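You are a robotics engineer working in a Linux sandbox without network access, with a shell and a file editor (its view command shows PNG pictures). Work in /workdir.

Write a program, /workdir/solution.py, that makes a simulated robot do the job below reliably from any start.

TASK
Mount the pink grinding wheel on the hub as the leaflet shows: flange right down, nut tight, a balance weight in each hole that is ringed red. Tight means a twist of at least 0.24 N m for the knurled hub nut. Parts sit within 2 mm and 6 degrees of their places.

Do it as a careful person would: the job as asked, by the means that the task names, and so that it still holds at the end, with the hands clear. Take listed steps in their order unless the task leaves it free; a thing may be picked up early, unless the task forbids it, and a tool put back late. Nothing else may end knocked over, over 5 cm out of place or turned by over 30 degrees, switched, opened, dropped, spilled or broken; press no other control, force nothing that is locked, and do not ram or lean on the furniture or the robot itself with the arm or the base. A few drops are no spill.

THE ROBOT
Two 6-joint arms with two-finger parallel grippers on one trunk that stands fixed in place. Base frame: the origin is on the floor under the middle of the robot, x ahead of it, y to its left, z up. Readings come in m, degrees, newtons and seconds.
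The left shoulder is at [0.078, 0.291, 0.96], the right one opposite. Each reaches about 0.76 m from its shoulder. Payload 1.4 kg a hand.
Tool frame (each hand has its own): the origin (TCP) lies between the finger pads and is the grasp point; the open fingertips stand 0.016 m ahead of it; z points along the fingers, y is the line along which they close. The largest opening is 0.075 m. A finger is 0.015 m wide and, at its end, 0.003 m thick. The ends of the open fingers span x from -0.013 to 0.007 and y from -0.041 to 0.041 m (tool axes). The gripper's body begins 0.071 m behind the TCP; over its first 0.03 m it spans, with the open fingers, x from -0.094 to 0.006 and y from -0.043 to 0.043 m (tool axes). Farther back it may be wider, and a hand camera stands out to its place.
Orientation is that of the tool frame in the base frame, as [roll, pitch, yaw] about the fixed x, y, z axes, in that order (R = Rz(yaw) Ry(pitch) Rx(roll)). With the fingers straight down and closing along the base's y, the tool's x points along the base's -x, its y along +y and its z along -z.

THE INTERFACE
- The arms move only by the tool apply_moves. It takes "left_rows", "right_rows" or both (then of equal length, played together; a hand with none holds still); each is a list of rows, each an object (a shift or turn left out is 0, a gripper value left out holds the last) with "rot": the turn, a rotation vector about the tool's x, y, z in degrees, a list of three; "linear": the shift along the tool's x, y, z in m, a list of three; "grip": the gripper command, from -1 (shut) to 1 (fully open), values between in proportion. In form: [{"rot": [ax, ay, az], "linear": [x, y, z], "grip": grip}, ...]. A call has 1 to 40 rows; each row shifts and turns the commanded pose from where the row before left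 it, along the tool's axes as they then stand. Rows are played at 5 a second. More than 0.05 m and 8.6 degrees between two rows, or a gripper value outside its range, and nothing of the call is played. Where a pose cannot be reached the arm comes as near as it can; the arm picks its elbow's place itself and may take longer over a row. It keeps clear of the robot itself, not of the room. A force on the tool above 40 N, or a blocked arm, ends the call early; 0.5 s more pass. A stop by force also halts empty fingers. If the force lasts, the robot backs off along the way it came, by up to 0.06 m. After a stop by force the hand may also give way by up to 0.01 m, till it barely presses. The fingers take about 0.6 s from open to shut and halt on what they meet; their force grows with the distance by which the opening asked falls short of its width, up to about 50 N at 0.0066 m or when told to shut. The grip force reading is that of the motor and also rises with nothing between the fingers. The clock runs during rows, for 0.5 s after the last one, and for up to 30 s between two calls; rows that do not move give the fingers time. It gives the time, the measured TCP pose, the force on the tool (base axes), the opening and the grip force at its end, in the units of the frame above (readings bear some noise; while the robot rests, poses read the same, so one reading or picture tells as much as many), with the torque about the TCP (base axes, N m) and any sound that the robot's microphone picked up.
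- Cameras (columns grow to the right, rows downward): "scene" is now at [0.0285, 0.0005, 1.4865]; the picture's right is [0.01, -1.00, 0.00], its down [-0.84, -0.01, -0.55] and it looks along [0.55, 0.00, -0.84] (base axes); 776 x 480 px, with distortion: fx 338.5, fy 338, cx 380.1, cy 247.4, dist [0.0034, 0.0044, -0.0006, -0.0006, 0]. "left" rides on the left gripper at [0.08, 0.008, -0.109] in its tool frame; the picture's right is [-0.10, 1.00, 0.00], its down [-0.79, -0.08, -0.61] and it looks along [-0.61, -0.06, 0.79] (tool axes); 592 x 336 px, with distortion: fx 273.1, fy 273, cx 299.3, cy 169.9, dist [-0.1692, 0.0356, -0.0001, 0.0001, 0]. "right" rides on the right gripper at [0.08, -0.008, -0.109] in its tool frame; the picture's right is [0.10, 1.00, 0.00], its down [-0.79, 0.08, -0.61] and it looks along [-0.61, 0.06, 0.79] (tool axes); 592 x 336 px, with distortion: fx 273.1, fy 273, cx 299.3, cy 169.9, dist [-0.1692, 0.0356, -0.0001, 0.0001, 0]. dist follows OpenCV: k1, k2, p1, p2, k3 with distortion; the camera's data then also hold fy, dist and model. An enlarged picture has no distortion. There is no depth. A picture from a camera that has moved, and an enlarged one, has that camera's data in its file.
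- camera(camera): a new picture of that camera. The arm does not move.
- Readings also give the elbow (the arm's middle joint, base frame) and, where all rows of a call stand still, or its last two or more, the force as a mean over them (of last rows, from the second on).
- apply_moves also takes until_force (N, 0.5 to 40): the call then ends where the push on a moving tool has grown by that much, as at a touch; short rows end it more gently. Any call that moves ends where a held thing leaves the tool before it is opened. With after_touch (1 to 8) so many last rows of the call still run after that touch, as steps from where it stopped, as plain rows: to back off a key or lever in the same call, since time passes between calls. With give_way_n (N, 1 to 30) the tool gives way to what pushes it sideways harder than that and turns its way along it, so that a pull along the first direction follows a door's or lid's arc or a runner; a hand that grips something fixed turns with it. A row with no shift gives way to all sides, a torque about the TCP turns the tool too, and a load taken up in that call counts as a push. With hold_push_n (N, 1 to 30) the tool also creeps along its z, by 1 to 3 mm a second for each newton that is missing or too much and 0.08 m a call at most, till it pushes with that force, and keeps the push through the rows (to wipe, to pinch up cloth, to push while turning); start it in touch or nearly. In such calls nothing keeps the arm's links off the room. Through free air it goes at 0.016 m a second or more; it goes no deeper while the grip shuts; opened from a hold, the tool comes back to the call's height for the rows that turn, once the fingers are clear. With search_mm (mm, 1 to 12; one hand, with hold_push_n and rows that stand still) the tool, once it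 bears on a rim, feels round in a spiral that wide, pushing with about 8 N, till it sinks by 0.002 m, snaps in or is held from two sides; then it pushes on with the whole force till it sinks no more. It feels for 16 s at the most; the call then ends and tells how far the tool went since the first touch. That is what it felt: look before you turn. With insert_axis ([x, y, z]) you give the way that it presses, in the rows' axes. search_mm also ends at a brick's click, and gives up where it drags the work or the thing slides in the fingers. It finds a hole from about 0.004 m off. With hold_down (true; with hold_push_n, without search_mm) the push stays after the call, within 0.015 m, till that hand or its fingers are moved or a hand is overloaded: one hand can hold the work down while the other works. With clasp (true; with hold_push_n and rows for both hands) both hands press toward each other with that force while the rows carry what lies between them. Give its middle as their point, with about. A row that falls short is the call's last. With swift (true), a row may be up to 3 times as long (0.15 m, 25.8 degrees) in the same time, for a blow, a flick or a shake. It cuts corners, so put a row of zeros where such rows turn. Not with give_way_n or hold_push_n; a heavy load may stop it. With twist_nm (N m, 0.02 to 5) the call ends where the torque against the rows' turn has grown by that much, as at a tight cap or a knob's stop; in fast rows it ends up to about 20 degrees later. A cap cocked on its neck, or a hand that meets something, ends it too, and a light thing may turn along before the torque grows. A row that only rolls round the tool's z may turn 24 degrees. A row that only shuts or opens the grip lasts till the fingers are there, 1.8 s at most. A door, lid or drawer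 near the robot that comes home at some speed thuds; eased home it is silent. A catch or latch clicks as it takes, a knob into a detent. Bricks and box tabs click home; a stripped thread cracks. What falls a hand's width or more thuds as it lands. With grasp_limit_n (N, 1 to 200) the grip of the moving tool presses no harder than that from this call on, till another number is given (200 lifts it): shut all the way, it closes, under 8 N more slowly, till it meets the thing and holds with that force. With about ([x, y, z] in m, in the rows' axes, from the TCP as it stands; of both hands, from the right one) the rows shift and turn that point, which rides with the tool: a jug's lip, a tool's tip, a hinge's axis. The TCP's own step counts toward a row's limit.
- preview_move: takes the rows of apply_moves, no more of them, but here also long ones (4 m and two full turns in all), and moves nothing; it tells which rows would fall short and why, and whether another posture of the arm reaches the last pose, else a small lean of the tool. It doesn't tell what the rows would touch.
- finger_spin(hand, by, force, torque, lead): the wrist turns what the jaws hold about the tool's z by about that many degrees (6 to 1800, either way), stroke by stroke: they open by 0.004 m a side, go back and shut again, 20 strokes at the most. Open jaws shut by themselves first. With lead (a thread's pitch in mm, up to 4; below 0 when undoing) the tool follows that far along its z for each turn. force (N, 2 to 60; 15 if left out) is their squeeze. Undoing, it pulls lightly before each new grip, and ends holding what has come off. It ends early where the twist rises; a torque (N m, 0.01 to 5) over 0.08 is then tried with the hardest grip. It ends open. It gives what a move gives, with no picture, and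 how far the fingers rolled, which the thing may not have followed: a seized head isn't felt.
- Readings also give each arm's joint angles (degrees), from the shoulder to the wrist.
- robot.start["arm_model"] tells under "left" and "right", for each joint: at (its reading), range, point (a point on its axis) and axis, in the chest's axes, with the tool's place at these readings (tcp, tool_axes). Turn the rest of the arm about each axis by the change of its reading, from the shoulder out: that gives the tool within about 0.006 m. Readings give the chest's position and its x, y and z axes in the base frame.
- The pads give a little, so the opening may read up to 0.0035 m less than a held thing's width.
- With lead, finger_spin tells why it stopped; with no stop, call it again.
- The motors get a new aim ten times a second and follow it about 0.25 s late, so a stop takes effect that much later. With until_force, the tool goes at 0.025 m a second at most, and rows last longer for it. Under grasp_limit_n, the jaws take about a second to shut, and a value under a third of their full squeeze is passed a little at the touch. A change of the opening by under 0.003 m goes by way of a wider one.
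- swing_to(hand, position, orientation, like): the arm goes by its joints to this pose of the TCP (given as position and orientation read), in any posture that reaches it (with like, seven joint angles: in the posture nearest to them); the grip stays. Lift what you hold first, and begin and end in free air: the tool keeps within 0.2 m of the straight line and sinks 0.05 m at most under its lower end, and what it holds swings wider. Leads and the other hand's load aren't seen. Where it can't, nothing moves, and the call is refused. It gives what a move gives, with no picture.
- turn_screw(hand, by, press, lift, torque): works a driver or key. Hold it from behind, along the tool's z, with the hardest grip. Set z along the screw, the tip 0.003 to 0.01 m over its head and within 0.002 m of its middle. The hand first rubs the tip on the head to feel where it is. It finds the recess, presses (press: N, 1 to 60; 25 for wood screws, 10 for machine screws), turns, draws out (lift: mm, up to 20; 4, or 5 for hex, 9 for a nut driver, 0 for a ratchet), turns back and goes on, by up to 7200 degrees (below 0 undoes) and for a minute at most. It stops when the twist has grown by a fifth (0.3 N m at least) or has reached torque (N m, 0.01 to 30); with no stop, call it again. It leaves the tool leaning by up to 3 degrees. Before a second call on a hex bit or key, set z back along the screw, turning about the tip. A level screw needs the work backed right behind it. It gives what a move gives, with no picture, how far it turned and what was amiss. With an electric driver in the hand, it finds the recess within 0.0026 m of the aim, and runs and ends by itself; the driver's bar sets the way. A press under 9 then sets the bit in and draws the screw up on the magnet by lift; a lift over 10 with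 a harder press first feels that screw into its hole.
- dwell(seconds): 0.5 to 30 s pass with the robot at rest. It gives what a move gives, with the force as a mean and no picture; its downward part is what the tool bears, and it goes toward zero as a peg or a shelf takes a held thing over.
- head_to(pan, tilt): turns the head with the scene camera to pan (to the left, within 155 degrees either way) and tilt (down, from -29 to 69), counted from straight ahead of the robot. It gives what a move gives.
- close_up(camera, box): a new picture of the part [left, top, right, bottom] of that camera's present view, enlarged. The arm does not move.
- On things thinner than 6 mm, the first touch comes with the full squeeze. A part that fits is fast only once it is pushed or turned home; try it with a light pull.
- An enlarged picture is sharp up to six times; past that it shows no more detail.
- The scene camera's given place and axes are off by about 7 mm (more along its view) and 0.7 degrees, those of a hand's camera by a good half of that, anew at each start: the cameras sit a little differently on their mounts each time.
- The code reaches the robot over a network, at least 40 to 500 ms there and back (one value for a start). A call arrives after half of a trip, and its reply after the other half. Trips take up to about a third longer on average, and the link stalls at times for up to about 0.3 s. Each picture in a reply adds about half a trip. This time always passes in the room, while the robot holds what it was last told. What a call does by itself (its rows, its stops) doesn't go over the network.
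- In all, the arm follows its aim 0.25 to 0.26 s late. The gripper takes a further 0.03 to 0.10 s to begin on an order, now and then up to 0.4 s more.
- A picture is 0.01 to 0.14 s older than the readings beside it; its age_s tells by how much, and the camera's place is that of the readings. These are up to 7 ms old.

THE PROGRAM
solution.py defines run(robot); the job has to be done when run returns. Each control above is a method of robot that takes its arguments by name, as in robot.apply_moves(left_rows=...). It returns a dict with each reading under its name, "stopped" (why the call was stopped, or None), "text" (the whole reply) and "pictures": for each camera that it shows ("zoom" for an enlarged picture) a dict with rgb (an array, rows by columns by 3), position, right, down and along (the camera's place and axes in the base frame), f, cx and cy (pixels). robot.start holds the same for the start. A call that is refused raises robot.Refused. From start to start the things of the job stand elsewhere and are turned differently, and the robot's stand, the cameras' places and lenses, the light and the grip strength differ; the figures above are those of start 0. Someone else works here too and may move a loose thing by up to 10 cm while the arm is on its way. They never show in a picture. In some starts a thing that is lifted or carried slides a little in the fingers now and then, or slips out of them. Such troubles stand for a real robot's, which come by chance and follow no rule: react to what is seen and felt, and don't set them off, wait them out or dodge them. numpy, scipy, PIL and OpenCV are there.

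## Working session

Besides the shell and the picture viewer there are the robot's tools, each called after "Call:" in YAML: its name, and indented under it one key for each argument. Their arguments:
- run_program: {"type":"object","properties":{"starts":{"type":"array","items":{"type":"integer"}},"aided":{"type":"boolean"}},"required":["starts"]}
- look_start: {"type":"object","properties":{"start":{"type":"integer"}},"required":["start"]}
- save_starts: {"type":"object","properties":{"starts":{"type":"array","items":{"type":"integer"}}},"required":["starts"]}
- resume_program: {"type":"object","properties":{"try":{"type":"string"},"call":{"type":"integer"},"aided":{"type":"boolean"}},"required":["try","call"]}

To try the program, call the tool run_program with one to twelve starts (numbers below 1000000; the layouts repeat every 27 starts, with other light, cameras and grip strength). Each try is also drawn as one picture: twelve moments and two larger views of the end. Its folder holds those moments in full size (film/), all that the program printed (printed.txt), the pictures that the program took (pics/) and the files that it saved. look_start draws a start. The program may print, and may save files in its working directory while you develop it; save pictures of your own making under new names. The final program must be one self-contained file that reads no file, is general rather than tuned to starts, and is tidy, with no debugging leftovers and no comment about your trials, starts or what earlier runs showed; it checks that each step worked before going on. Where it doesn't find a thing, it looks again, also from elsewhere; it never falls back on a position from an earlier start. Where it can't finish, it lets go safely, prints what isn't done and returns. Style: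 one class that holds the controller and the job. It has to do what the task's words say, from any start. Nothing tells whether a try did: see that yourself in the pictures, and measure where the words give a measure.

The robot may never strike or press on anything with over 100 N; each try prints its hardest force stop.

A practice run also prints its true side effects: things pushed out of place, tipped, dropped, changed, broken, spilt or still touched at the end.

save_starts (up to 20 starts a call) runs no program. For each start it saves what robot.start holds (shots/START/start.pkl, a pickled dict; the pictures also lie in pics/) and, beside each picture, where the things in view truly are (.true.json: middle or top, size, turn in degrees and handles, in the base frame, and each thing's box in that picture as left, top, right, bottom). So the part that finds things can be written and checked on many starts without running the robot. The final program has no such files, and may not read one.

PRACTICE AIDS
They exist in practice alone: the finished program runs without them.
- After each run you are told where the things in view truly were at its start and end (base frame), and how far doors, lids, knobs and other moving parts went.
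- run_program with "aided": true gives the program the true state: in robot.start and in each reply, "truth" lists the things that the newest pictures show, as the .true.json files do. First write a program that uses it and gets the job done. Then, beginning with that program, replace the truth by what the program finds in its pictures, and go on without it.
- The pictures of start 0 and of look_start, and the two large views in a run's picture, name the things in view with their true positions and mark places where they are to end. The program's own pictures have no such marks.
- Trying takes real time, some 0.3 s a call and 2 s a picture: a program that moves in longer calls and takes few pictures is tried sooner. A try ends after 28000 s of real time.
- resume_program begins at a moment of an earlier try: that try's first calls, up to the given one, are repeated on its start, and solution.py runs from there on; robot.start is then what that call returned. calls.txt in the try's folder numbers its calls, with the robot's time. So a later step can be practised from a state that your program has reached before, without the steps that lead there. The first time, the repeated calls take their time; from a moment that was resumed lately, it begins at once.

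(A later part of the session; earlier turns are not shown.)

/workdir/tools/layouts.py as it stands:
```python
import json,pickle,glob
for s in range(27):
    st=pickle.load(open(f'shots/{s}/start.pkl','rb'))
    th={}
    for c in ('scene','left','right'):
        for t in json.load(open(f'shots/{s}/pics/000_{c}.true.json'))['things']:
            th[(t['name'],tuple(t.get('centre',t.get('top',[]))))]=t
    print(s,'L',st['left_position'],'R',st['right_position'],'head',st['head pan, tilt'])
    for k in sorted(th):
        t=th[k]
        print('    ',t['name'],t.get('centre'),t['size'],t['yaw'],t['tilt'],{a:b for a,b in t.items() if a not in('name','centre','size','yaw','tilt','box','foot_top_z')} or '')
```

View /workdir/pics/mont0.png

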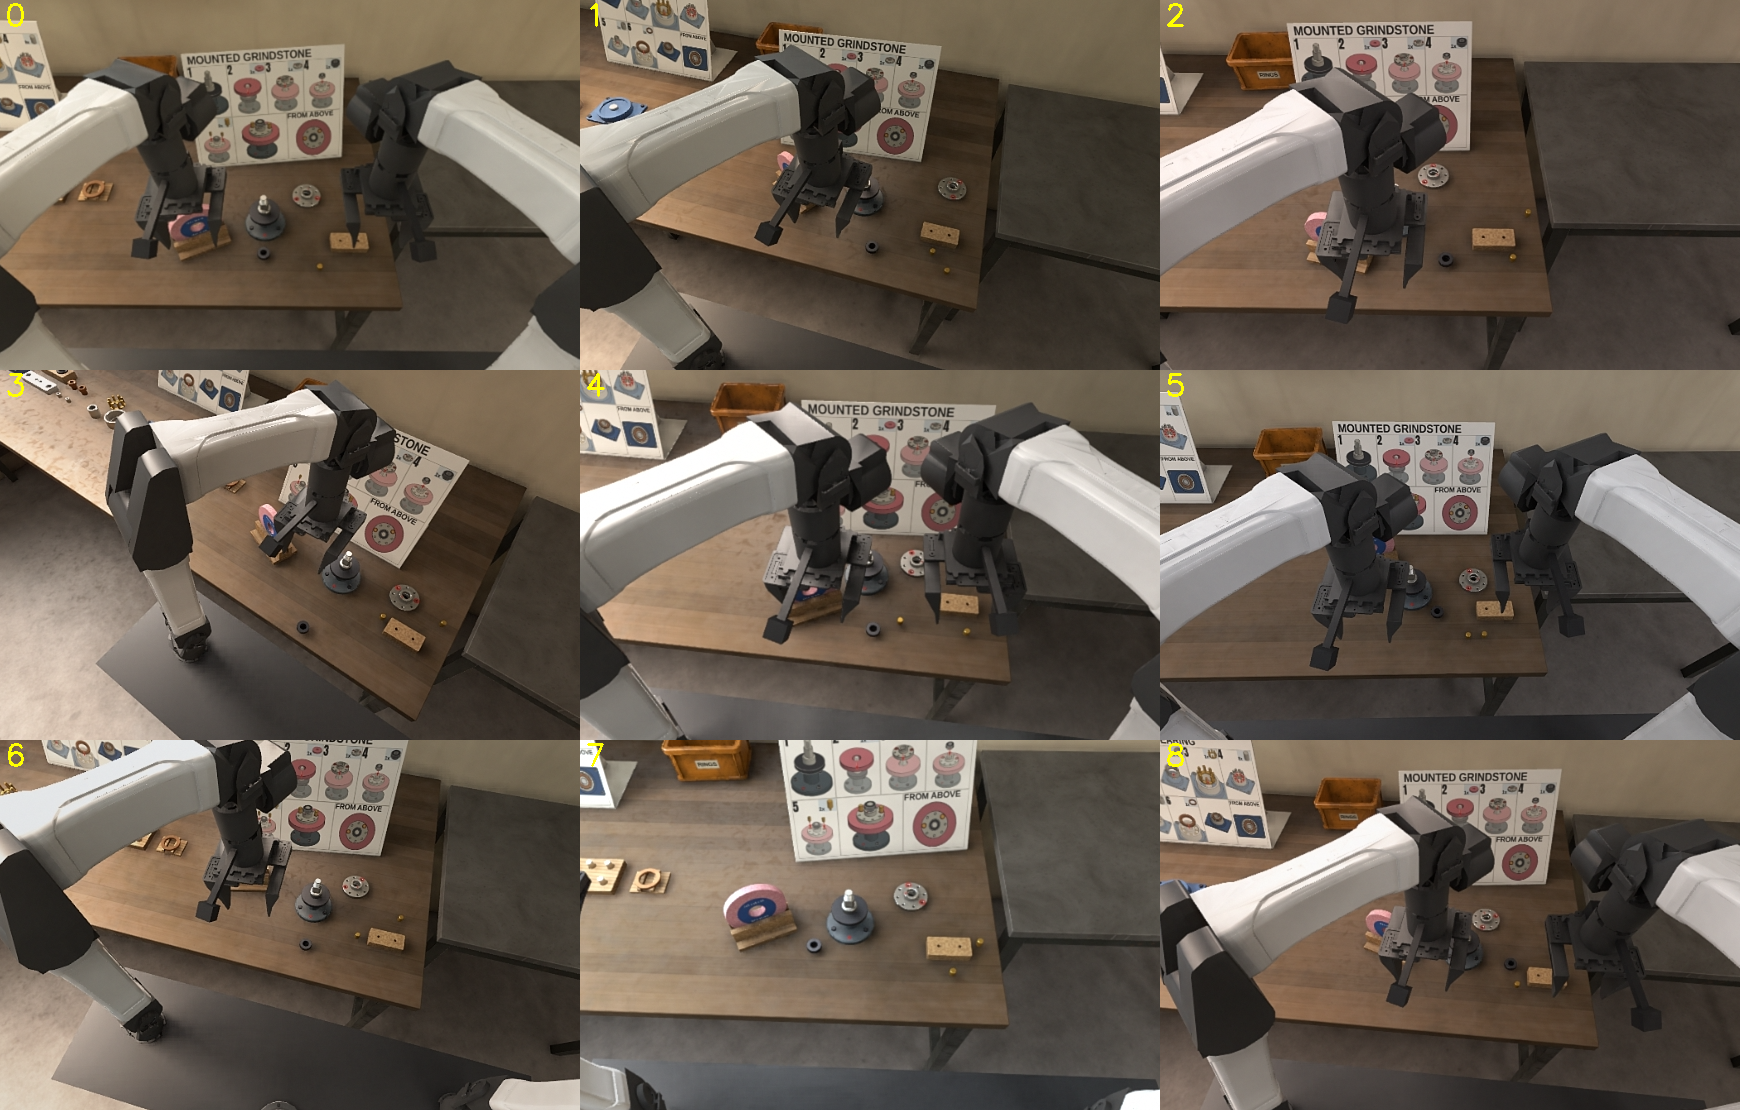

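View /workdir/pics/mont2.png

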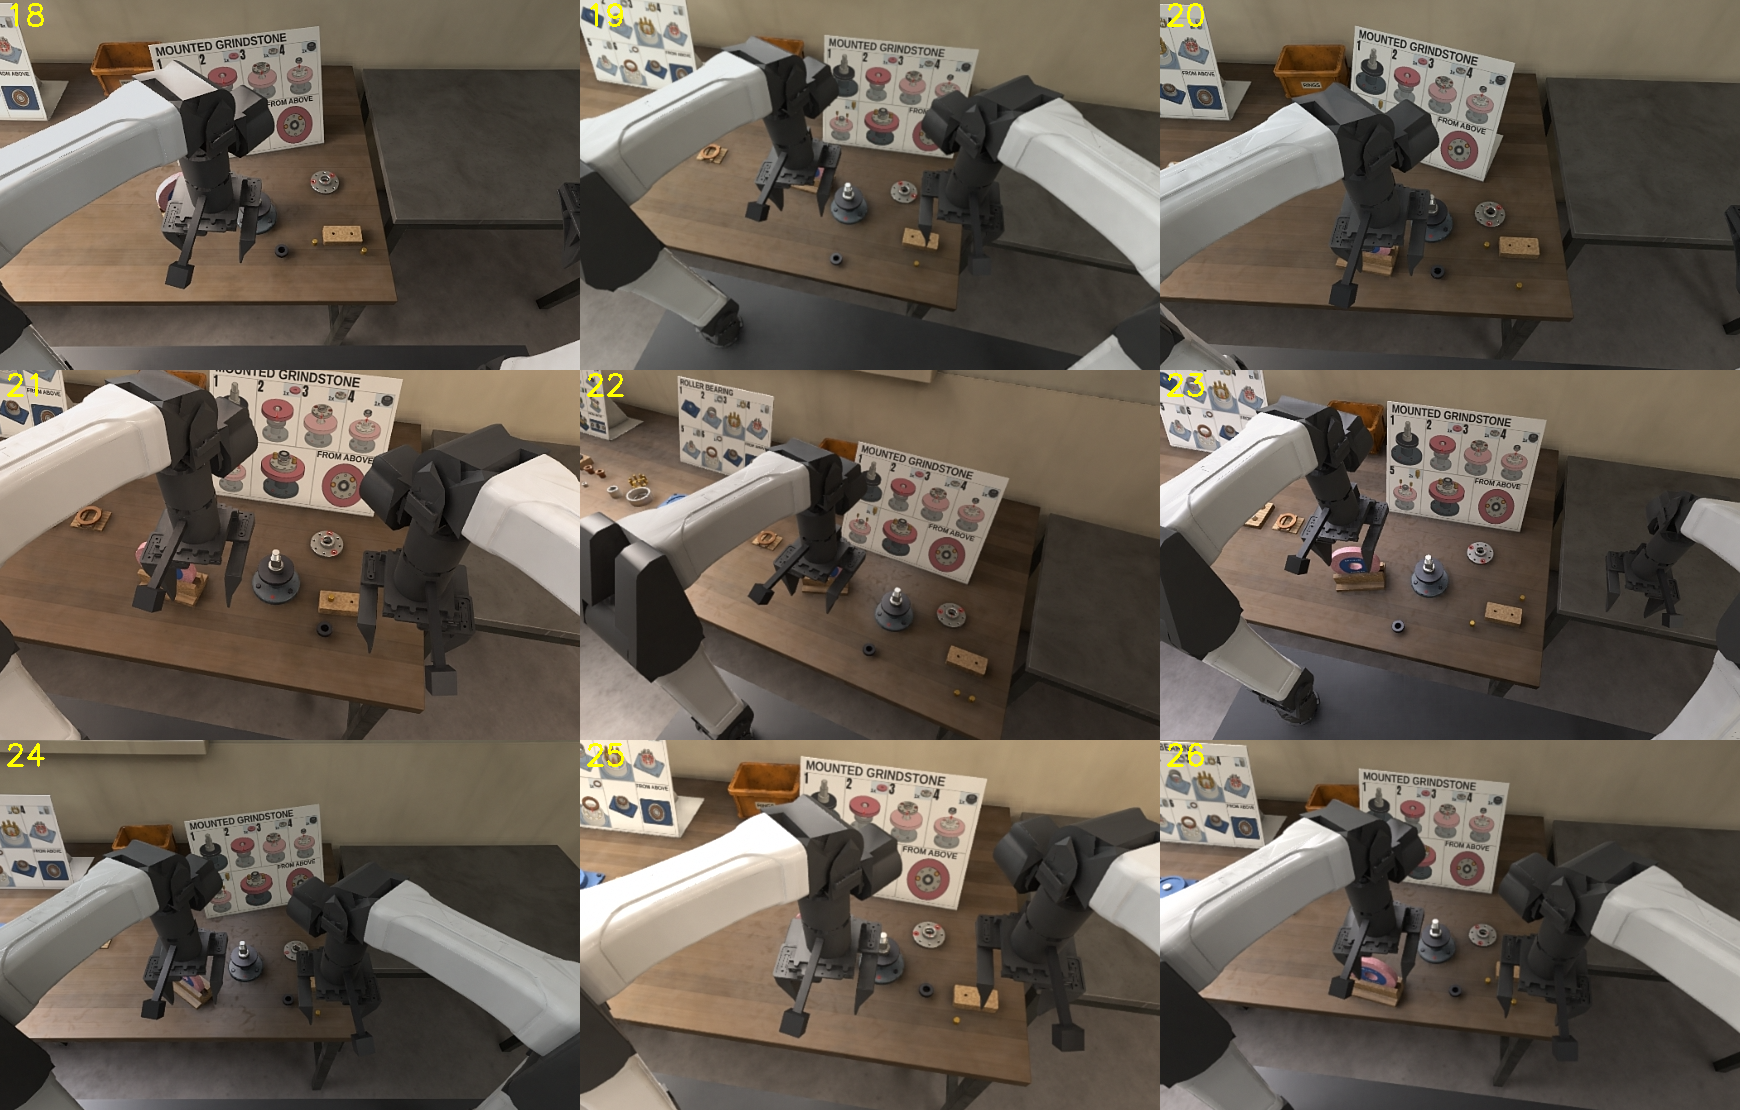

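```bash
cd /workdir; cat > solution.py <<'E'
import numpy as np, pickle
def proj(p,X):
    d=np.array(X)-p['position']
    return p['cx']+p['f']*(d@p['right'])/(d@p['along']), p['cy']+p['f']*(d@p['down'])/(d@p['along'])
def run(robot):
    print([m for m in dir(robot)])
    print(robot.start.get('truth'))
    r=robot.head_to(pan=2,tilt=50)
    print(r['text']); print(r.keys(), r['pictures'].keys())
    r=robot.camera(camera='scene')
    print(r['text']); print(r.keys())
    p=r['pictures']['scene']
    for X,h in (([0.76,0.02,0.86],110),([0.76,0.12,0.92],55),([0.76,-0.09,0.92],55),([0.72,0.12,0.80],55),([0.72,-0.09,0.80],55),([0.49,0.04,0.78],40),([0.579,-0.084,0.751],30),([0.488,0.24,0.8],50),([0.439,0.124,0.748],20),([0.42,-0.19,0.75],45)):
        u,v=proj(p,X)
        r=robot.close_up(camera='scene',box=[int(u-h*1.2),int(v-h),int(u+h*1.2),int(v+h)])
        z=r['pictures']['zoom']
        print({k:(v if k!='rgb' else v.shape) for k,v in z.items()})
    print(r['text'])
E
```

```text
(no output)
```

Call:
run_program:
  starts: [7]
  aided: true

```text
start 7: the program ran to its end; ended at 4 s after 12 calls; force stops 0; side effects: none; picture: runs/004_start7/film.png
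truly, at the start (base frame, m): pink grinding wheel middle [0.488, 0.24, 0.814], turned -64.0 degrees; wheel flange middle [0.579, -0.084, 0.751], turned -170.0 degrees; balance weight middle [0.385, -0.164, 0.751], turned 35.0 degrees; balance weight middle [0.457, -0.226, 0.751], turned 114.0 degrees; knurled hub nut middle [0.439, 0.124, 0.748], turned -27.0 degrees; wheel cradle middle [0.488, 0.24, 0.762], turned -64.0 degrees; bronze cage cover middle [0.602, 0.525, 0.757], turned -90.0 degrees; ribbed beech block middle [0.602, 0.525, 0.747], turned -90.0 degrees; small beech block middle [0.442, -0.16, 0.751], turned -90.0 degrees; steel roller middle [0.588, 0.624, 0.761], turned -90.0 degrees
truly, at the end (base frame, m): pink grinding wheel middle [0.488, 0.24, 0.814], turned -64.0 degrees; wheel flange middle [0.579, -0.084, 0.751], turned -170.0 degrees; balance weight middle [0.385, -0.164, 0.751], turned 35.0 degrees; balance weight middle [0.457, -0.226, 0.751], turned 114.0 degrees; knurled hub nut middle [0.439, 0.124, 0.748], turned -27.0 degrees; wheel cradle middle [0.488, 0.24, 0.762], turned -64.0 degrees; bronze cage cover middle [0.602, 0.525, 0.757], turned -90.0 degrees; ribbed beech block middle [0.602, 0.525, 0.747], turned -90.0 degrees; small beech block middle [0.442, -0.16, 0.751], turned -90.0 degrees; steel roller middle [0.588, 0.624, 0.761], turned -90.0 degrees
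0.0268, -0.6438]), 'along': array([ 0.6434,  0.0225, -0.7652]), 'f': 863.9, 'cx': 381.4, 'cy': 372.3, 'age_s': 0.045, 'rgb': (481, 776, 3)}
{'position': array([0.0363, 0.0029, 1.4959]), 'right': array([ 0.035 , -0.9994,  0.    ]), 'down': array([-0.7647, -0.0268, -0.6438]), 'along': array([ 0.6434,  0.0225, -0.7652]), 'f': 1727.2, 'cx': 563.0, 'cy': 596.2, 'age_s': 0.029, 'rgb': (481, 776, 3)}
{'position': array([0.0363, 0.0029, 1.4959]), 'right': array([ 0.035 , -0.9994,  0.    ]), 'down': array([-0.7647, -0.0268, -0.6438]), 'along': array([ 0.6434,  0.0225, -0.7652]), 'f': 1727.2, 'cx': 165.7, 'cy': 587.5, 'age_s': 0.026, 'rgb': (481, 776, 3)}
{'position': array([0.0363, 0.0029, 1.4959]), 'right': array([ 0.035 , -0.9994,  0.    ]), 'down': array([-0.7647, -0.0268, -0.6438]), 'along': array([ 0.6434,  0.0225, -0.7652]), 'f': 1726.0, 'cx': 554.2, 'cy': 382.0, 'age_s': 0.044, 'rgb': (481, 776, 3)}
{'position': array([0.0363, 0.0029, 1.4959]), 'right': array([ 0.035 , -0.9994,  0.    ]), 'down': array([-0.7647, -0.0268, -0.6438]), 'along': array([ 0.6434,  0.0225, -0.7652]), 'f': 1727.2, 'cx': 183.0, 'cy': 373.2, 'age_s': 0.018, 'rgb': (481, 776, 3)}
{'position': array([0.0363, 0.0029, 1.4959]), 'right': array([ 0.035 , -0.9994,  0.    ]), 'down': array([-0.7647, -0.0268, -0.6438]), 'along': array([ 0.6434,  0.0225, -0.7652]), 'f': 2372.5, 'cx': 448.4, 'cy': -76.0, 'age_s': 0.039, 'rgb': (481, 776, 3)}
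{'position': array([0.0363, 0.0029, 1.4959]), 'right': array([ 0.035 , -0.9994,  0.    ]), 'down': array([-0.7647, -0.0268, -0.6438]), 'along': array([ 0.6434,  0.0225, -0.7652]), 'f': 3162.2, 'cx': 28.7, 'cy': 11.1, 'age_s': 0.043, 'rgb': (481, 776, 3)}
{'position': array([0.0363, 0.0029, 1.4959]), 'right': array([ 0.035 , -0.9994,  0.    ]), 'down': array([-0.7647, -0.0268, -0.6438]), 'along': array([ 0.6434,  0.0225, -0.7652]), 'f': 1898.4, 'cx': 896.7, 'cy': 21.0, 'age_s': 0.017, 'rgb': (481, 776, 3)}
{'position': array([0.0363, 0.0029, 1.4959]), 'right': array([ 0.035 , -0.9994,  0.    ]), 'down': array([-0.7647, -0.0268, -0.6438]), 'along': array([ 0.6434,  0.0225, -0.7652]), 'f': 4749.9, 'cx': 1001.1, 'cy': -729.5, 'age_s': 0.024, 'rgb': (481, 776, 3)}
{'position': array([0.0363, 0.0029, 1.4959]), 'right': array([ 0.035 , -0.9994,  0.    ]), 'down': array([-0.7647, -0.0268, -0.6438]), 'along': array([ 0.6434,  0.0225, -0.7652]), 'f': 2109.1, 'cx': -145.2, 'cy': -254.3, 'age_s': 0.042, 'rgb': (481, 776, 3)}
5.33 times; it has an f, cx and cy of its own
```

```bash
cd /workdir; ls -R runs/004_start7; head -c 6000 runs/004_start7/printed.txt; cat runs/004_start7/calls.txt
cat > tools/m.py <<'E'
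import sys,cv2,numpy as np
# usage: m.py out cols scale files...
out,cols,sc=sys.argv[1],int(sys.argv[2]),float(sys.argv[3])
ims=[]
for f in sys.argv[4:]:
    im=cv2.imread(f); im=cv2.resize(im,None,fx=sc,fy=sc,interpolation=cv2.INTER_AREA if sc<1 else cv2.INTER_CUBIC)
    cv2.putText(im,f.split('/')[-1][:-4],(3,14),0,0.45,(0,255,255),1)
    ims.append(im)
H=max(i.shape[0] for i in ims);W=max(i.shape[1] for i in ims)
rows=(len(ims)+cols-1)//cols
M=np.zeros((rows*H,cols*W,3),np.uint8)
for k,i in enumerate(ims): M[k//cols*H:k//cols*H+i.shape[0],k%cols*W:k%cols*W+i.shape[1]]=i
cv2.imwrite(out,M)
E
```

```text
runs/004_start7:
calls.txt
film
film.png
pics
printed.txt
solution.py

runs/004_start7/film:
00_0s.png
01_0s.png
02_0s.png
03_1s.png
04_1s.png
05_1s.png
06_1s.png
07_1s.png
08_1s.png
09_4s.png
10_4s.png
11_4s.png

runs/004_start7/pics:
000_left.json
000_left.png
000_right.json
000_right.png
000_scene.json
000_scene.png
002_scene.json
002_scene.png
003_zoom.json
003_zoom.png
004_zoom.json
004_zoom.png
005_zoom.json
005_zoom.png
006_zoom.json
006_zoom.png
007_zoom.json
007_zoom.png
008_zoom.json
008_zoom.png
009_zoom.json
009_zoom.png
010_zoom.json
010_zoom.png
011_zoom.json
011_zoom.png
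012_zoom.json
012_zoom.png
['Refused', '__class__', '__delattr__', '__dict__', '__dir__', '__doc__', '__eq__', '__firstlineno__', '__format__', '__ge__', '__getattr__', '__getattribute__', '__getstate__', '__gt__', '__hash__', '__init__', '__init_subclass__', '__le__', '__lt__', '__module__', '__ne__', '__new__', '__reduce__', '__reduce_ex__', '__repr__', '__setattr__', '__sizeof__', '__static_attributes__', '__str__', '__subclasshook__', '__weakref__', '_answer', '_n', 'start']
[{'name': 'pink grinding wheel', 'centre': [0.488, 0.24, 0.814], 'size': [0.124, 0.124, 0.016], 'yaw': -64.0, 'tilt': 90, 'foot_top_z': [0.752, 0.876]}, {'name': 'wheel flange', 'centre': [0.579, -0.084, 0.751], 'size': [0.076, 0.076, 0.022], 'yaw': -170.0, 'tilt': 0, 'foot_top_z': [0.74, 0.762]}, {'name': 'balance weight', 'centre': [0.385, -0.164, 0.751], 'size': [0.012, 0.012, 0.023], 'yaw': 35.0, 'tilt': 0, 'foot_top_z': [0.74, 0.763]}, {'name': 'balance weight', 'centre': [0.457, -0.226, 0.751], 'size': [0.012, 0.012, 0.023], 'yaw': 114.0, 'tilt': 0, 'foot_top_z': [0.74, 0.763]}, {'name': 'knurled hub nut', 'centre': [0.439, 0.124, 0.748], 'size': [0.031, 0.031, 0.016], 'yaw': -27.0, 'tilt': 0, 'foot_top_z': [0.74, 0.756]}, {'name': 'wheel cradle', 'centre': [0.488, 0.24, 0.762], 'size': [0.13, 0.08, 0.044], 'yaw': -64.0, 'tilt': 0, 'foot_top_z': [0.74, 0.784]}, {'name': 'bronze cage cover', 'centre': [0.602, 0.525, 0.757], 'size': [0.057, 0.057, 0.006], 'yaw': -90.0, 'tilt': 0, 'foot_top_z': [0.754, 0.76]}, {'name': 'ribbed beech block', 'centre': [0.602, 0.525, 0.747], 'size': [0.08, 0.06, 0.014], 'yaw': -90.0, 'tilt': 0, 'foot_top_z': [0.74, 0.754]}, {'name': 'small beech block', 'centre': [0.442, -0.16, 0.751], 'size': [0.09, 0.044, 0.022], 'yaw': -90.0, 'tilt': 0, 'foot_top_z': [0.74, 0.762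]}, {'name': 'steel roller', 'centre': [0.588, 0.624, 0.761], 'size': [0.014, 0.014, 0.02], 'yaw': -90.0, 'tilt': 0, 'foot_top_z': [0.751, 0.771]}]
t: 1.2
left_position: [0.2628, 0.4577, 1.0089]
left_orientation: [179.4, -1.4, -179.0]
left_wrist_force: [0.4, 0.5, 0.5]
left_moment: [0.02, 0.0, 0.01]
left_grip_width: 0.0751
left_grasp_force: 0.1
left_joint angles: [-32.0, 5.6, 0.0, 92.4, 82.9, 91.2, -31.1]
left_elbow: [0.0964, 0.3258, 1.2217]
right_position: [0.2605, -0.4656, 1.0107]
right_orientation: [-179.8, -0.2, 179.1]
right_wrist_force: [-0.4, -0.7, 0.1]
right_moment: [-0.02, 0.01, -0.01]
right_grip_width: 0.0751
right_grasp_force: 0.1
right_joint angles: [-34.1, 5.4, 0.0, 92.0, 82.6, 90.3, -33.2]
right_elbow: [0.0984, -0.3267, 1.2242]
chest position: [0.0001, -0.0001, 0.9601]
chest axes: [[1.0, 0.0, 0.0], [0.0, 1.0, 0.0], [0.0, 0.0, 1.0]]
head pan, tilt: [2.0, 49.9]
dict_keys(['stopped', 'text', 't', 'left_position', 'left_orientation', 'left_wrist_force', 'left_moment', 'left_grip_width', 'left_grasp_force', 'left_joint angles', 'left_elbow', 'right_position', 'right_orientation', 'right_wrist_force', 'right_moment', 'right_grip_width', 'right_grasp_force', 'right_joint angles', 'right_elbow', 'chest position', 'chest axes', 'head pan, tilt', 'truth', 'pictures']) dict_keys([])
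taken
dict_keys(['stopped', 'text', 'taken', 'truth', 'pictures'])
{'position': array([0.0363, 0.0029, 1.4959]), 'right': array([ 0.035 , -0.9994,  0.    ]), 'down': array([-0.7647, -0.0268, -0.6438]), 'along': array([ 0.6434,  0.0225, -0.7652]), 'f': 863.9, 'cx': 381.4, 'cy': 372.3, 'age_s': 0.045, 'rgb': (481, 776, 3)}
{'position': array([0.0363, 0.0029, 1.4959]), 'right': array([ 0.035 , -0.9994,  0.    ]), 'down': array([-0.7647, -0.0268, -0.6438]), 'along': array([ 0.6434,  0.0225, -0.7652]), 'f': 1727.2, 'cx': 563.0, 'cy': 596.2, 'age_s': 0.029, 'rgb': (481, 776, 3)}
{'position': array([0.0363, 0.0029, 1.4959]), 'right': array([ 0.035 , -0.9994,  0.    ]), 'down': array([-0.7647, -0.0268, -0.6438]), 'along': array([ 0.6434,  0.0225, -0.7652]), 'f': 1727.2, 'cx': 165.7, 'cy': 587.5, 'age_s': 0.026, 'rgb': (481, 776, 3)}
{'position': array([0.0363, 0.0029, 1.4959]), 'right': array([ 0.035 , -0.9994,  0.    ]), 'down': array([-0.7647, -0.0268, -0.6438]), 'along': array([ 0.6434,  0.0225, -0.7652]), 'f': 1726.0, 'cx': 554.2, 'cy': 382.0, 'age_s': 0.044, 'rgb': (481, 776, 3)}
{'position': array([0.0363, 0.0029, 1.4959]), 'right': array([ 0.035 , -0.9994,  0.    ]), 'down': array([-0.7647, -0.0268, -0.6438]), 'along': array([ 0.6434,  0.0225, -0.7652]), 'f': 1727.2, 'cx': 183.0, 'cy': 373.2, 'age_s': 0.018, 'rgb': (481, 776, 3)}
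{'position': array([0.0363, 0.0029, 1.4959]), 'right': array([ 0.035 , -0.9994,  0.    ]), 'down': array([-0.7647, -0.0268, -0.6438]), 'along': array([ 0.6434,  0.0225, -0.7652]), 'f': 2372.5, 'cx': 448.4, 'cy': -76.0, 'age_s': 0.039, 'rgb': (481, 776, 3)}
{'position': array([0.0363, 0.0029, 1.4959]), 'right': array([ 0.035 , -0.9994,  0.    ]), 'down': array([-0.7647, -0.0268, -0.6438]), 'along': array([ 0.6434,  0.0225, -0.7652]), 'f': 3162.2, 'cx': 28.7, 'cy': 11.1, 'age_s': 0.043, 'rgb': (481, 776, 3)}
{'position': array([0.0363, 0.0029, 1.4959]), 'right': array([ 0.035 , -0.9994,  0.    ]), 'down': array([-0.7647, -0.0268, -0.6438]), 'along': array([ 0.6434,  0.0225, -0.7652]), 'f': 1898.4, 'cx': 896.7, 'cy': 21.0, 'age_s': 0.017, 'rgb': (481, 776, 3)}
{'position': array([0.0363, 0.0029, 1.4959]), 'right': array([ 0.035 , -0.9994,  0.    ]), 'down': array([-0.7647, -0.0268, -0.6438]), 'along': array([ 0.6434,  0.0225, -0.7652]), 'f': 4749.9, 'cx': 1001.1, 'cy': -729.5, 'age_s': 0.024, 'rgb': (481, 776, 3)}
{'position': array([0.0363, 0.0029, 1.4959]), 'right': array([ 0.035 , -0.9994,  0.    ]), 'down': array([-0.7647, -0.0268, -0.6438]), 'along': array([ 0.6434,  0.0225, -0.7652]), 'f': 2109.1, 'cx': -145.2, 'cy': -254.3, 'age_s': 0.042, 'rgb': (481, 776, 3)}
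5.33 times; it has an f, cx and cy of its own
1 1.2 s head_to
2 1.4 s camera
3 1.8 s close_up
4 2.0 s close_up
5 2.2 s close_up
6 2.5 s close_up
7 2.7 s close_up
8 2.9 s close_up
9 3.2 s close_up
10 3.5 s close_up
11 3.7 s close_up
12 3.9 s close_up
```

```bash
cd /workdir; python3 tools/m.py pics/a.png 2 1 runs/004_start7/pics/00[4-7]_zoom.png; python3 tools/m.py pics/b.png 2 1 runs/004_start7/pics/00[389]_zoom.png runs/004_start7/pics/01?_zoom.png
```

```text
(no output)
```

View /workdir/pics/a.png

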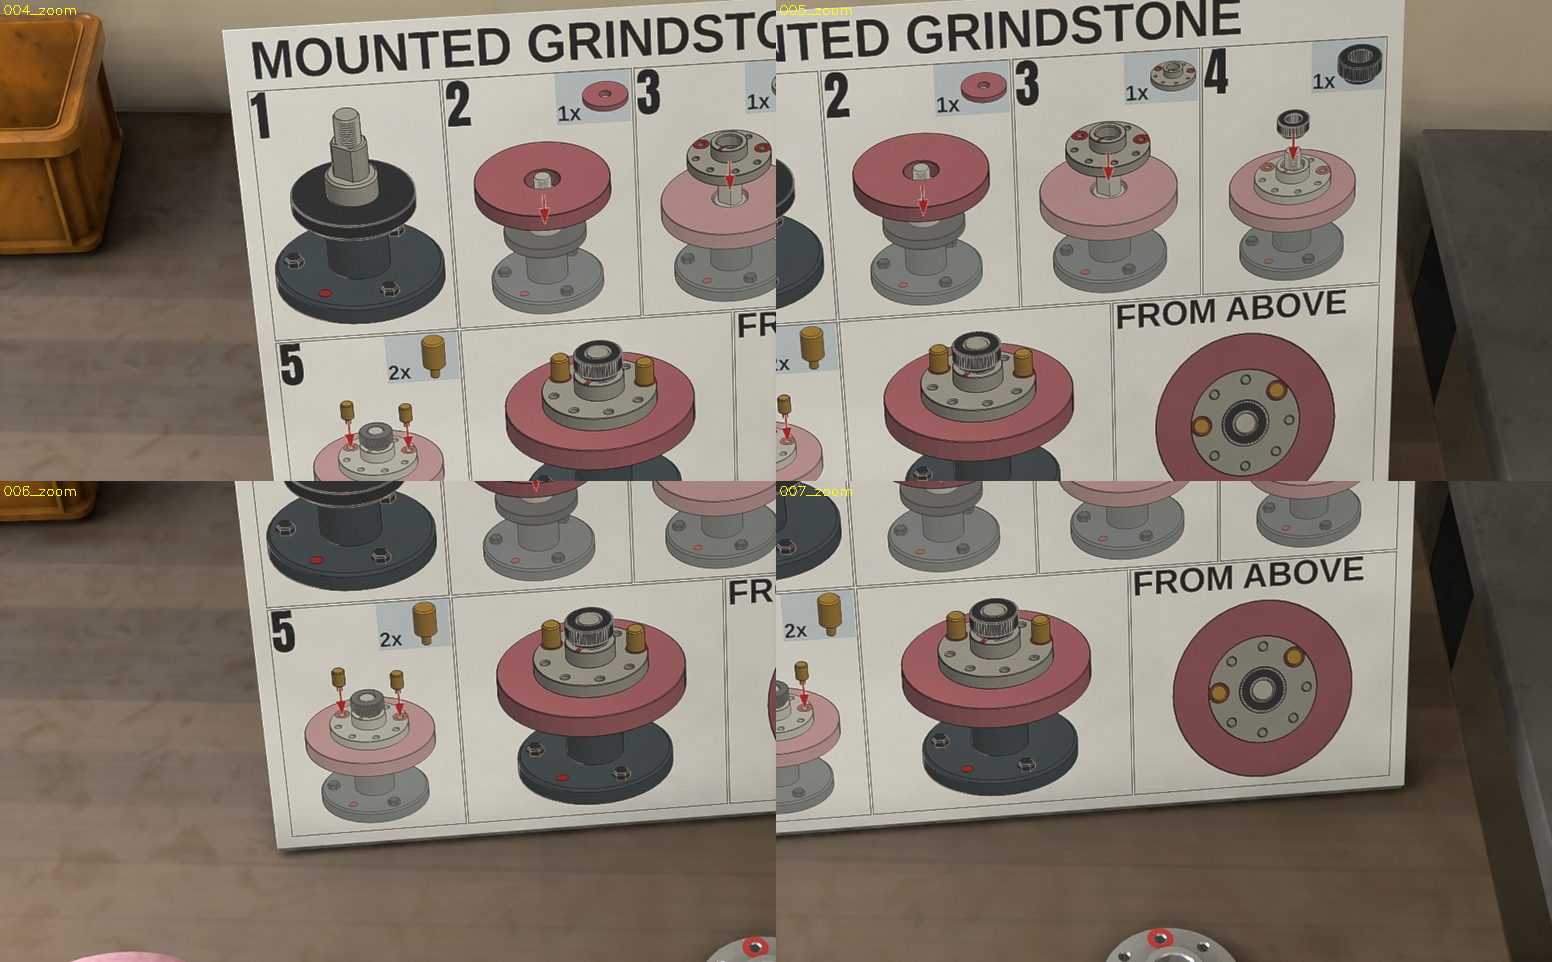

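View /workdir/pics/b.png

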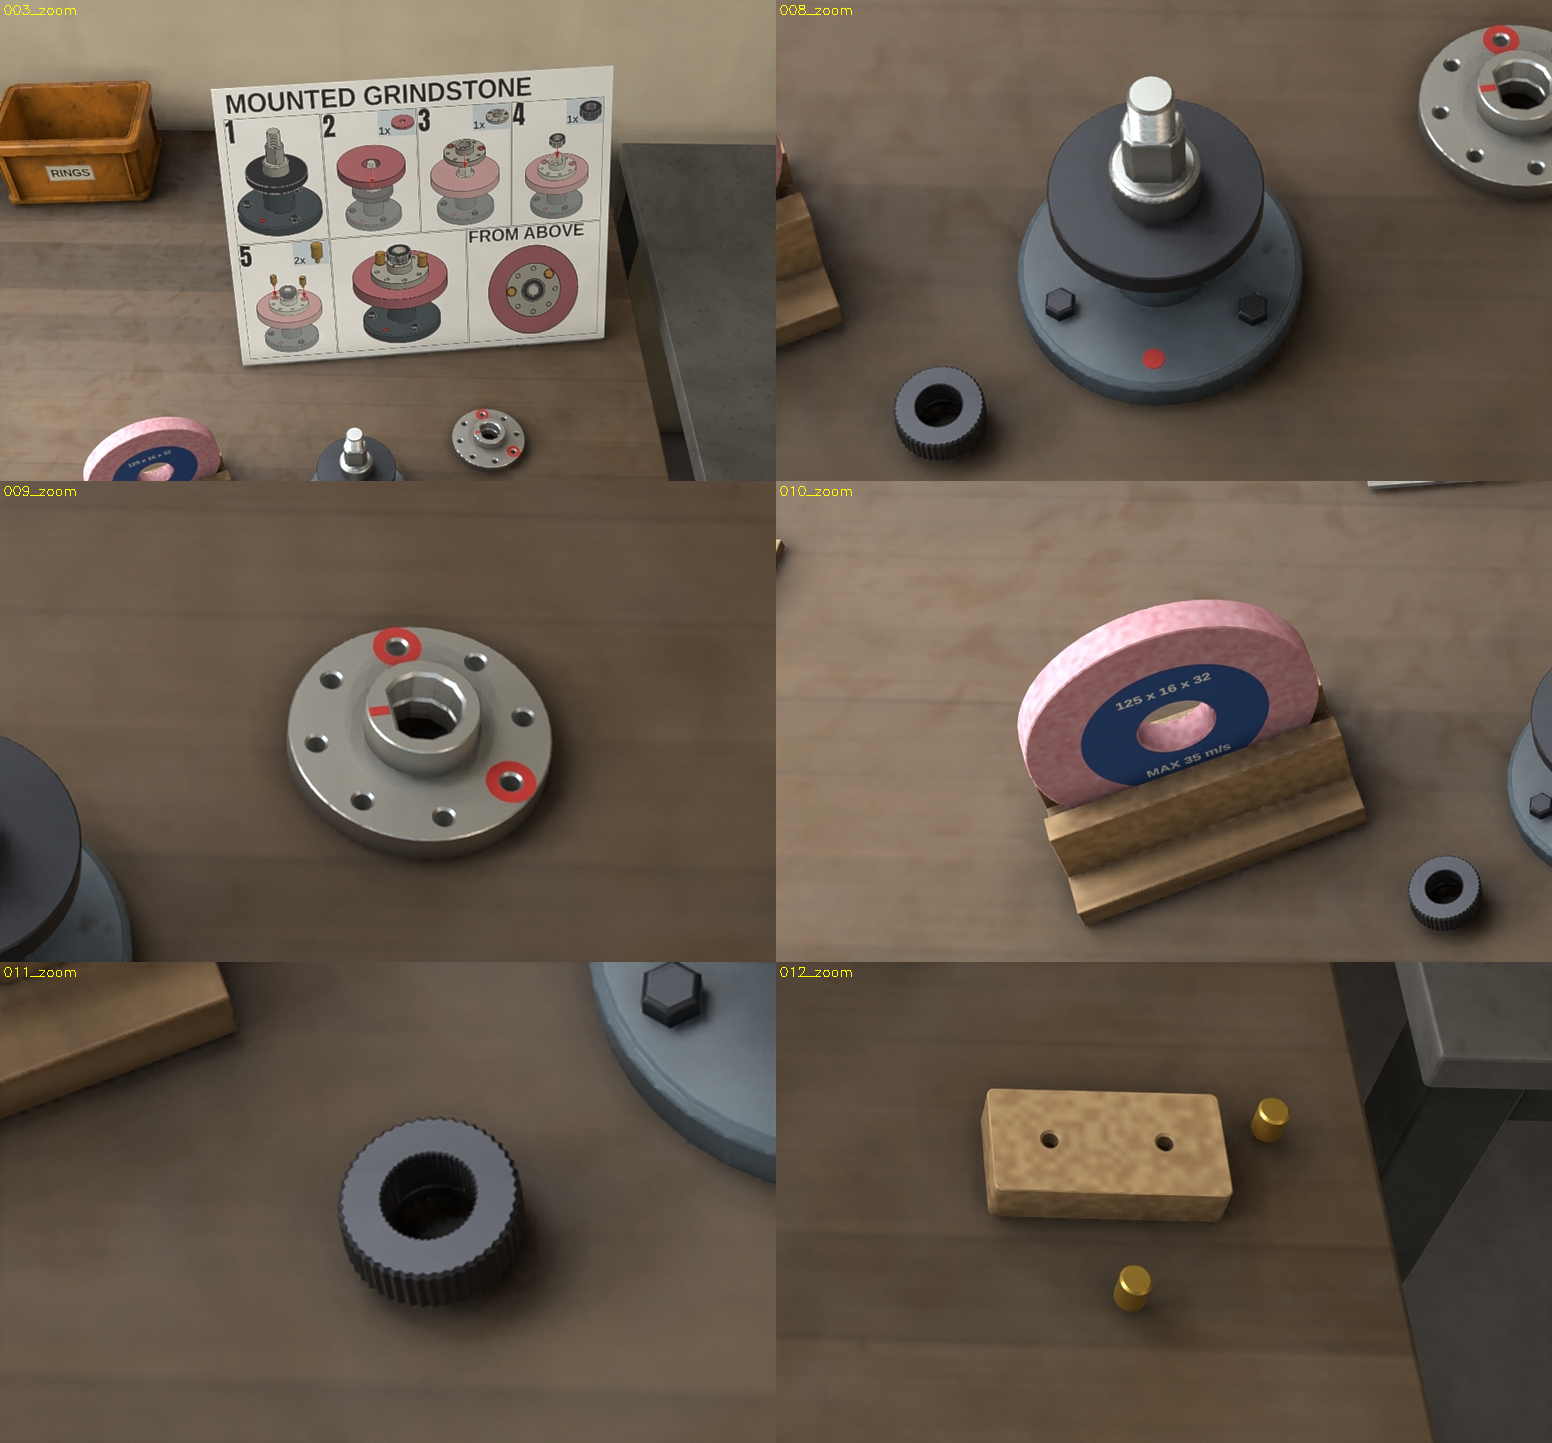

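View /workdir/runs/004_start7/film.png

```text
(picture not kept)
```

```bash
cd /workdir
cat > tools/kin.py <<'E'
import numpy as np
from scipy.spatial.transform import Rotation as Rot
J=[0,1,3,4,5,6]
class Arm:
    def __init__(s,start,hand):
        m=start['arm_model'][hand]
        C=np.array(start['chest axes']).T; c=np.array(start['chest position'])
        s.q0=np.radians(m['at'])[J]; s.rng=np.radians(m['range'])[J]
        s.pt=np.array(m['point'])[J]@C.T+c; s.ax=np.array(m['axis'])[J]@C.T
        s.ax/=np.linalg.norm(s.ax,axis=1)[:,None]
        s.p0=C@np.array(m['tcp'])+c; s.R0=Rot.from_matrix(C@np.array(m['tool_axes']).T).as_matrix()
    def fk(s,q,full=False):
        R=np.eye(3);t=np.zeros(3);A=[];P=[]
        for i in range(6):
            A.append(R@s.ax[i]);P.append(R@s.pt[i]+t)
            Ri=Rot.from_rotvec(s.ax[i]*(q[i]-s.q0[i])).as_matrix()
            t=t+R@(s.pt[i]-Ri@s.pt[i]);R=R@Ri
        p=R@s.p0+t;Rt=R@s.R0
        if full:
            A=np.array(A);P=np.array(P)
            return p,Rt,np.vstack([np.cross(A,p-P).T,A.T]),P
        return p,Rt
    def ik(s,p,R,q=None):
        q=(s.q0 if q is None else q).copy()
        for _ in range(80):
            pp,RR,Jm,_=s.fk(q,True)
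            e=np.r_[p-pp,Rot.from_matrix(R@RR.T).as_rotvec()]
            if np.abs(e).max()<1e-7:break
            W=np.array([1,1,1,.2,.2,.2]);Jw=Jm*W[:,None]
            d=np.linalg.solve(Jw.T@Jw+1e-6*np.eye(6),Jw.T@(e*W))
            q=np.clip(q+d*min(1,.3/np.abs(d).max()),s.rng[:,0],s.rng[:,1])
        return q,np.abs(e).max()
def rpy(o): return Rot.from_euler('xyz',o,degrees=True).as_matrix()
def Rz(a): return Rot.from_euler('z',a,degrees=True).as_matrix()
DOWN=np.diag([-1.,1,-1])
E
cat > /tmp/t.py <<'E'
import sys,pickle;sys.path.insert(0,'tools')
from kin import *
np.set_printoptions(precision=4,suppress=True,linewidth=150)
S=[pickle.load(open(f'shots/{s}/start.pkl','rb')) for s in range(27)]
for h in('left','right'):
    a=Arm(S[0],h)
    for s in (0,1,7,15,21,23):
        b=Arm(S[s],h)
        p,R=a.fk(b.q0)
        print(h,s,(p-b.p0)*1000,np.degrees(Rot.from_matrix(R@b.R0.T).as_rotvec()),(b.p0-S[s][h+'_position'])*1000,np.degrees(Rot.from_matrix(rpy(S[s][h+'_orientation'])@b.R0.T).as_rotvec()))
a=Arm(S[0],'left')
for hub in ([.442,.14],[.492,.04],[.542,.14],[.492,-.06]):
  for az in (-100,-80,-60,-45,-30,-15,0):
    for sg in (1,-1):
        z=Rz(az)@[1,0,0];y=np.array([0,0,sg]);R=np.c_[np.cross(y,z),y,z]
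        p=np.r_[hub,.81]-z*.057
        q,e=a.ik(p,R,np.radians([20,60,60,0,90,0]))
        q2,e2=a.ik(p+[0,0,.08],R,q)
        print(hub,az,sg,np.degrees(q).round(),round(e,3),np.degrees(q2).round(),round(e2,3))
E
python3 /tmp/t.py
```

```text
left 0 [0. 0. 0.] [0. 0. 0.] [ 0.1603 -0.2186 -0.4   ] [-0.0173  0.0323  0.0292]
left 1 [ 0.1858 -0.2307 -0.1283] [ 0.0054  0.0068 -0.0264] [-0.3  0.  -0.3] [-0.0371 -0.0273 -0.0268]
left 7 [ 0.1528 -0.1536 -0.2492] [ 0.0013  0.0059 -0.0285] [0.1 0.  0.1] [ 0.0278 -0.0357  0.0357]
left 15 [ 0.1323 -0.086  -0.1758] [-0.0011 -0.0045  0.0019] [-0.192  -0.0173 -0.2   ] [-0.0302 -0.0481 -0.0064]
left 21 [ 0.1142 -0.5403 -0.0548] [ 0.0055 -0.001  -0.0186] [ 0.1  0.3 -0.2] [ 0.0088 -0.004  -0.0131]
left 23 [ 0.1591 -0.1244 -0.294 ] [ 0.0049 -0.0093 -0.0169] [-0.1 -0.3  0.1] [-0.0283 -0.0417 -0.0356]
right 0 [0. 0. 0.] [0. 0. 0.] [ 0.0406 -0.2195 -0.1   ] [-0.0258  0.0213  0.0169]
right 1 [-0.1424 -0.2203 -0.121 ] [ 0.0019  0.0173 -0.0192] [ 0.   0.  -0.1] [ 0.0475  0.0434 -0.0145]
right 7 [-0.3295 -0.1149 -0.3313] [-0.0079 -0.0001 -0.0187] [-0.1 -0.1  0.1] [ 0.0082  0.0496 -0.0403]
right 15 [ 0.0775 -0.1234 -0.2133] [-0.0089  0.0052  0.0022] [-0.3218 -0.1074 -0.    ] [0.0464 0.013  0.0272]
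right 21 [-0.0182 -0.602  -0.1124] [-0.0123  0.0063 -0.0169] [-0.1  0.2 -0.1] [ 0.0094 -0.0467  0.0268]
right 23 [-0.0754 -0.2493 -0.4214] [ 0.0028 -0.0032 -0.0247] [-0.1 -0.1  0.2] [ 0.0267  0.0338 -0.0162]
[0.442, 0.14] -100 1 [ -11.  110.   22.   86.    2. -118.] 1.634 [ -10.  105.   22.   86.    2. -118.] 1.563
[0.442, 0.14] -100 -1 [ -6.  90.  22.  84.  16. -90.] 1.365 [ -6.  78.  22.  84.  16. -89.] 1.551
[0.442, 0.14] -80 1 [ -10.   62.  136.  -88.    2. -109.] 0.032 [-10.  43. 144. -88.   2. -98.] 0.033
[0.442, 0.14] -80 -1 [-10.  66. 114. -82.   2.  82.] 0.034 [-10.  51. 121. -81.   2.  89.] 0.034
[0.442, 0.14] -60 1 [ -3.  69. 175. -88.  27. -90.] 1.148 [ -3.  46. 167. -88.  27. -90.] 0.619
[0.442, 0.14] -60 -1 [-10.  67. 134. -88.  20.  90.] 0.39 [-10.  47. 141. -88.  20.  90.] 0.168
[0.442, 0.14] -45 1 [ -13.  103.  175.  -88.   47. -114.] 1.83 [  -7.  103.  175.  -88.   46. -103.] 1.922
[0.442, 0.14] -45 -1 [ -7.  69. 153. -88.  38.  90.] 0.771 [ -7.  46. 157. -88.  38.  90.] 0.432
[0.442, 0.14] -30 1 [-148.  118.  160.   -6.  118. -118.] 2.045 [-148.  118.  175.  -59.  107. -118.] 1.993
[0.442, 0.14] -30 -1 [  3.  78. 175. -88.  63.  90.] 1.305 [  3.  48. 175. -88.  63.  90.] 0.79
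[0.442, 0.14] -15 1 [ 43.  77. 175. -88. 118. -90.] 0.948 [ 43.  48. 175. -88. 118. -90.] 0.575
[0.442, 0.14] -15 -1 [173. 118. 175. -88.  39. 118.] 2.594 [173. 118. 175. -88.   2. 118.] 2.059
[0.442, 0.14] 0 1 [ 52.  69. 152. -88. 142. -90.] 0.602 [ 52.  46. 156. -88. 142. -90.] 0.337
[0.442, 0.14] 0 -1 [ 42. 111. 175. -88. 135.  93.] 1.217 [ 50. 103. 175. -88. 131.  99.] 1.41
[0.492, 0.04] -100 1 [  4. 101.  20.  88.   6.  92.] 1.078 [ 4. 84. 39. 88.  6. 90.] 1.026
[0.492, 0.04] -100 -1 [  5.  94.  19.  84.   4. -82.] 1.205 [  5.  84.  19.  85.   4. -82.] 1.367
[0.492, 0.04] -80 1 [  8.  67. 124. -88.  18. -90.] 0.226 [  8.  49. 131. -88.  18. -90.] 0.029
[0.492, 0.04] -80 -1 [  4.  71. 101. -82.  14.  90.] 0.0 [  4.  56. 108. -74.  14.  90.] 0.0
[0.492, 0.04] -60 1 [ 17.  67. 144. -88.  47. -90.] 0.549 [ 17.  46. 147. -88.  47. -90.] 0.243
[0.492, 0.04] -60 -1 [  7.  67. 122. -88.  37.  90.] 0.19 [  7.  49. 129. -88.  37.  90.] 0.002
[0.492, 0.04] -45 1 [ 29.  66. 157. -88.  74. -90.] 0.681 [ 29.  45. 153. -88.  74. -90.] 0.31
[0.492, 0.04] -45 -1 [ 13.  67. 136. -88.  58.  90.] 0.425 [ 13.  47. 142. -88.  58.  90.] 0.172
[0.492, 0.04] -30 1 [ 41.  67. 149. -88. 101. -90.] 0.502 [ 41.  46. 150. -88. 101. -90.] 0.231
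[0.492, 0.04] -30 -1 [ 23.  66. 151. -88.  83.  90.] 0.64 [ 23.  46. 151. -88.  83.  90.] 0.294
[0.492, 0.04] -15 1 [ 50.  67. 134. -88. 125. -90.] 0.307 [ 50.  47. 140. -88. 125. -90.] 0.118
[0.492, 0.04] -15 -1 [ 35.  66. 156. -88. 110.  90.] 0.626 [ 35.  45. 153. -88. 110.  90.] 0.285
[0.492, 0.04] 0 1 [ 56.  68. 120. -88. 146. -90.] 0.132 [ 56.  50. 127. -87. 146. -90.] 0.0
[0.492, 0.04] 0 -1 [ 46.  67. 142. -88. 136.  90.] 0.387 [ 46.  46. 145. -88. 136.  90.] 0.168
[0.542, 0.14] -100 1 [ -8. 118.   4. -85.  21. 105.] 2.567 [ -8. 118.   2. -82.  17.  91.] 2.252
[0.542, 0.14] -100 -1 [ -5.  91.  19.  83.  13. -92.] 1.425 [ -5.  81.  19.  83.  15. -89.] 1.564
[0.542, 0.14] -80 1 [ -7.  69. 110. -88.   3. -90.] 0.022 [ -7.  52. 118. -80.   3. -90.] 0.0
[0.542, 0.14] -80 -1 [ -8.  77.  83. -70.   2.  90.] 0.0 [ -8.  62.  91. -63.   2.  90.] 0.0
[0.542, 0.14] -60 1 [ -2.  67. 130. -88.  28. -90.] 0.33 [ -2.  47. 136. -88.  28. -90.] 0.102
[0.542, 0.14] -60 -1 [ -8.  70. 108. -87.  22.  90.] 0.0 [ -8.  53. 116. -79.  22.  90.] 0.0
[0.542, 0.14] -45 1 [  6.  66. 145. -88.  51. -90.] 0.584 [  6.  46. 147. -88.  51. -90.] 0.258
[0.542, 0.14] -45 -1 [ -5.  67. 123. -88.  40.  90.] 0.212 [ -5.  49. 130. -88.  40.  90.] 0.018
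[0.542, 0.14] -30 1 [ 18.  66. 154. -88.  78. -90.] 0.706 [ 18.  45. 152. -88.  78. -90.] 0.32
[0.542, 0.14] -30 -1 [  2.  67. 137. -88.  62.  90.] 0.455 [  2.  46. 142. -88.  62.  90.] 0.187
[0.542, 0.14] -15 1 [ 30.  67. 146. -88. 105. -90.] 0.518 [ 30.  46. 148. -88. 105. -90.] 0.233
[0.542, 0.14] -15 -1 [ 12.  66. 151. -88.  87.  90.] 0.676 [ 12.  46. 150. -88.  87.  90.] 0.308
[0.542, 0.14] 0 1 [ 38.  67. 131. -88. 128. -90.] 0.27 [ 38.  47. 137. -88. 128. -90.] 0.09
[0.542, 0.14] 0 -1 [ 24.  66. 152. -88. 114.  90.] 0.644 [ 24.  46. 151. -88. 114.  90.] 0.291
[0.492, -0.06] -100 1 [ 17.  72.  98. -80.   7. -90.] 0.0 [ 17.  57. 105. -72.   7. -90.] 0.0
[0.492, -0.06] -100 -1 [ 16.  84.  65. -59.   6.  90.] 0.0 [ 16.  70.  74. -54.   6.  90.] 0.0
[0.492, -0.06] -80 1 [ 23.  68. 117. -88.  33. -90.] 0.107 [ 23.  50. 124. -85.  33. -90.] 0.0
[0.492, -0.06] -80 -1 [ 17.  73.  95. -78.  27.  90.] 0.0 [ 17.  58. 103. -70.  27.  90.] 0.0
[0.492, -0.06] -60 1 [ 34.  67. 129. -88.  64. -90.] 0.255 [ 34.  48. 135. -88.  64. -90.] 0.065
[0.492, -0.06] -60 -1 [ 22.  68. 115. -88.  52.  90.] 0.082 [ 22.  51. 123. -83.  52.  90.] 0.0
[0.492, -0.06] -45 1 [ 44.  67. 130. -88.  89. -90.] 0.232 [ 44.  48. 135. -88.  89. -90.] 0.063
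[0.492, -0.06] -45 -1 [ 29.  67. 125. -88.  74.  90.] 0.219 [ 29.  48. 132. -88.  74.  90.] 0.036
[0.492, -0.06] -30 1 [ 53.  67. 123. -88. 113. -90.] 0.164 [ 53.  49. 130. -88. 113. -90.] 0.008
[0.492, -0.06] -30 -1 [ 39.  67. 131. -88.  99.  90.] 0.259 [ 39.  47. 136. -88.  99.  90.] 0.074
[0.492, -0.06] -15 1 [ 59.  69. 111. -88. 134. -90.] 0.028 [ 59.  52. 119. -81. 134. -90.] 0.0
[0.492, -0.06] -15 -1 [ 49.  67. 127. -88. 124.  90.] 0.207 [ 49.  48. 133. -88. 124.  90.] 0.043
[0.492, -0.06] 0 1 [ 63.  73.  96. -78. 153. -90.] 0.0 [ 63.  58. 103. -71. 153. -90.] 0.0
[0.492, -0.06] 0 -1 [ 57.  68. 117. -88. 147.  90.] 0.101 [ 57.  50. 125. -85. 147.  90.] 0.0
```

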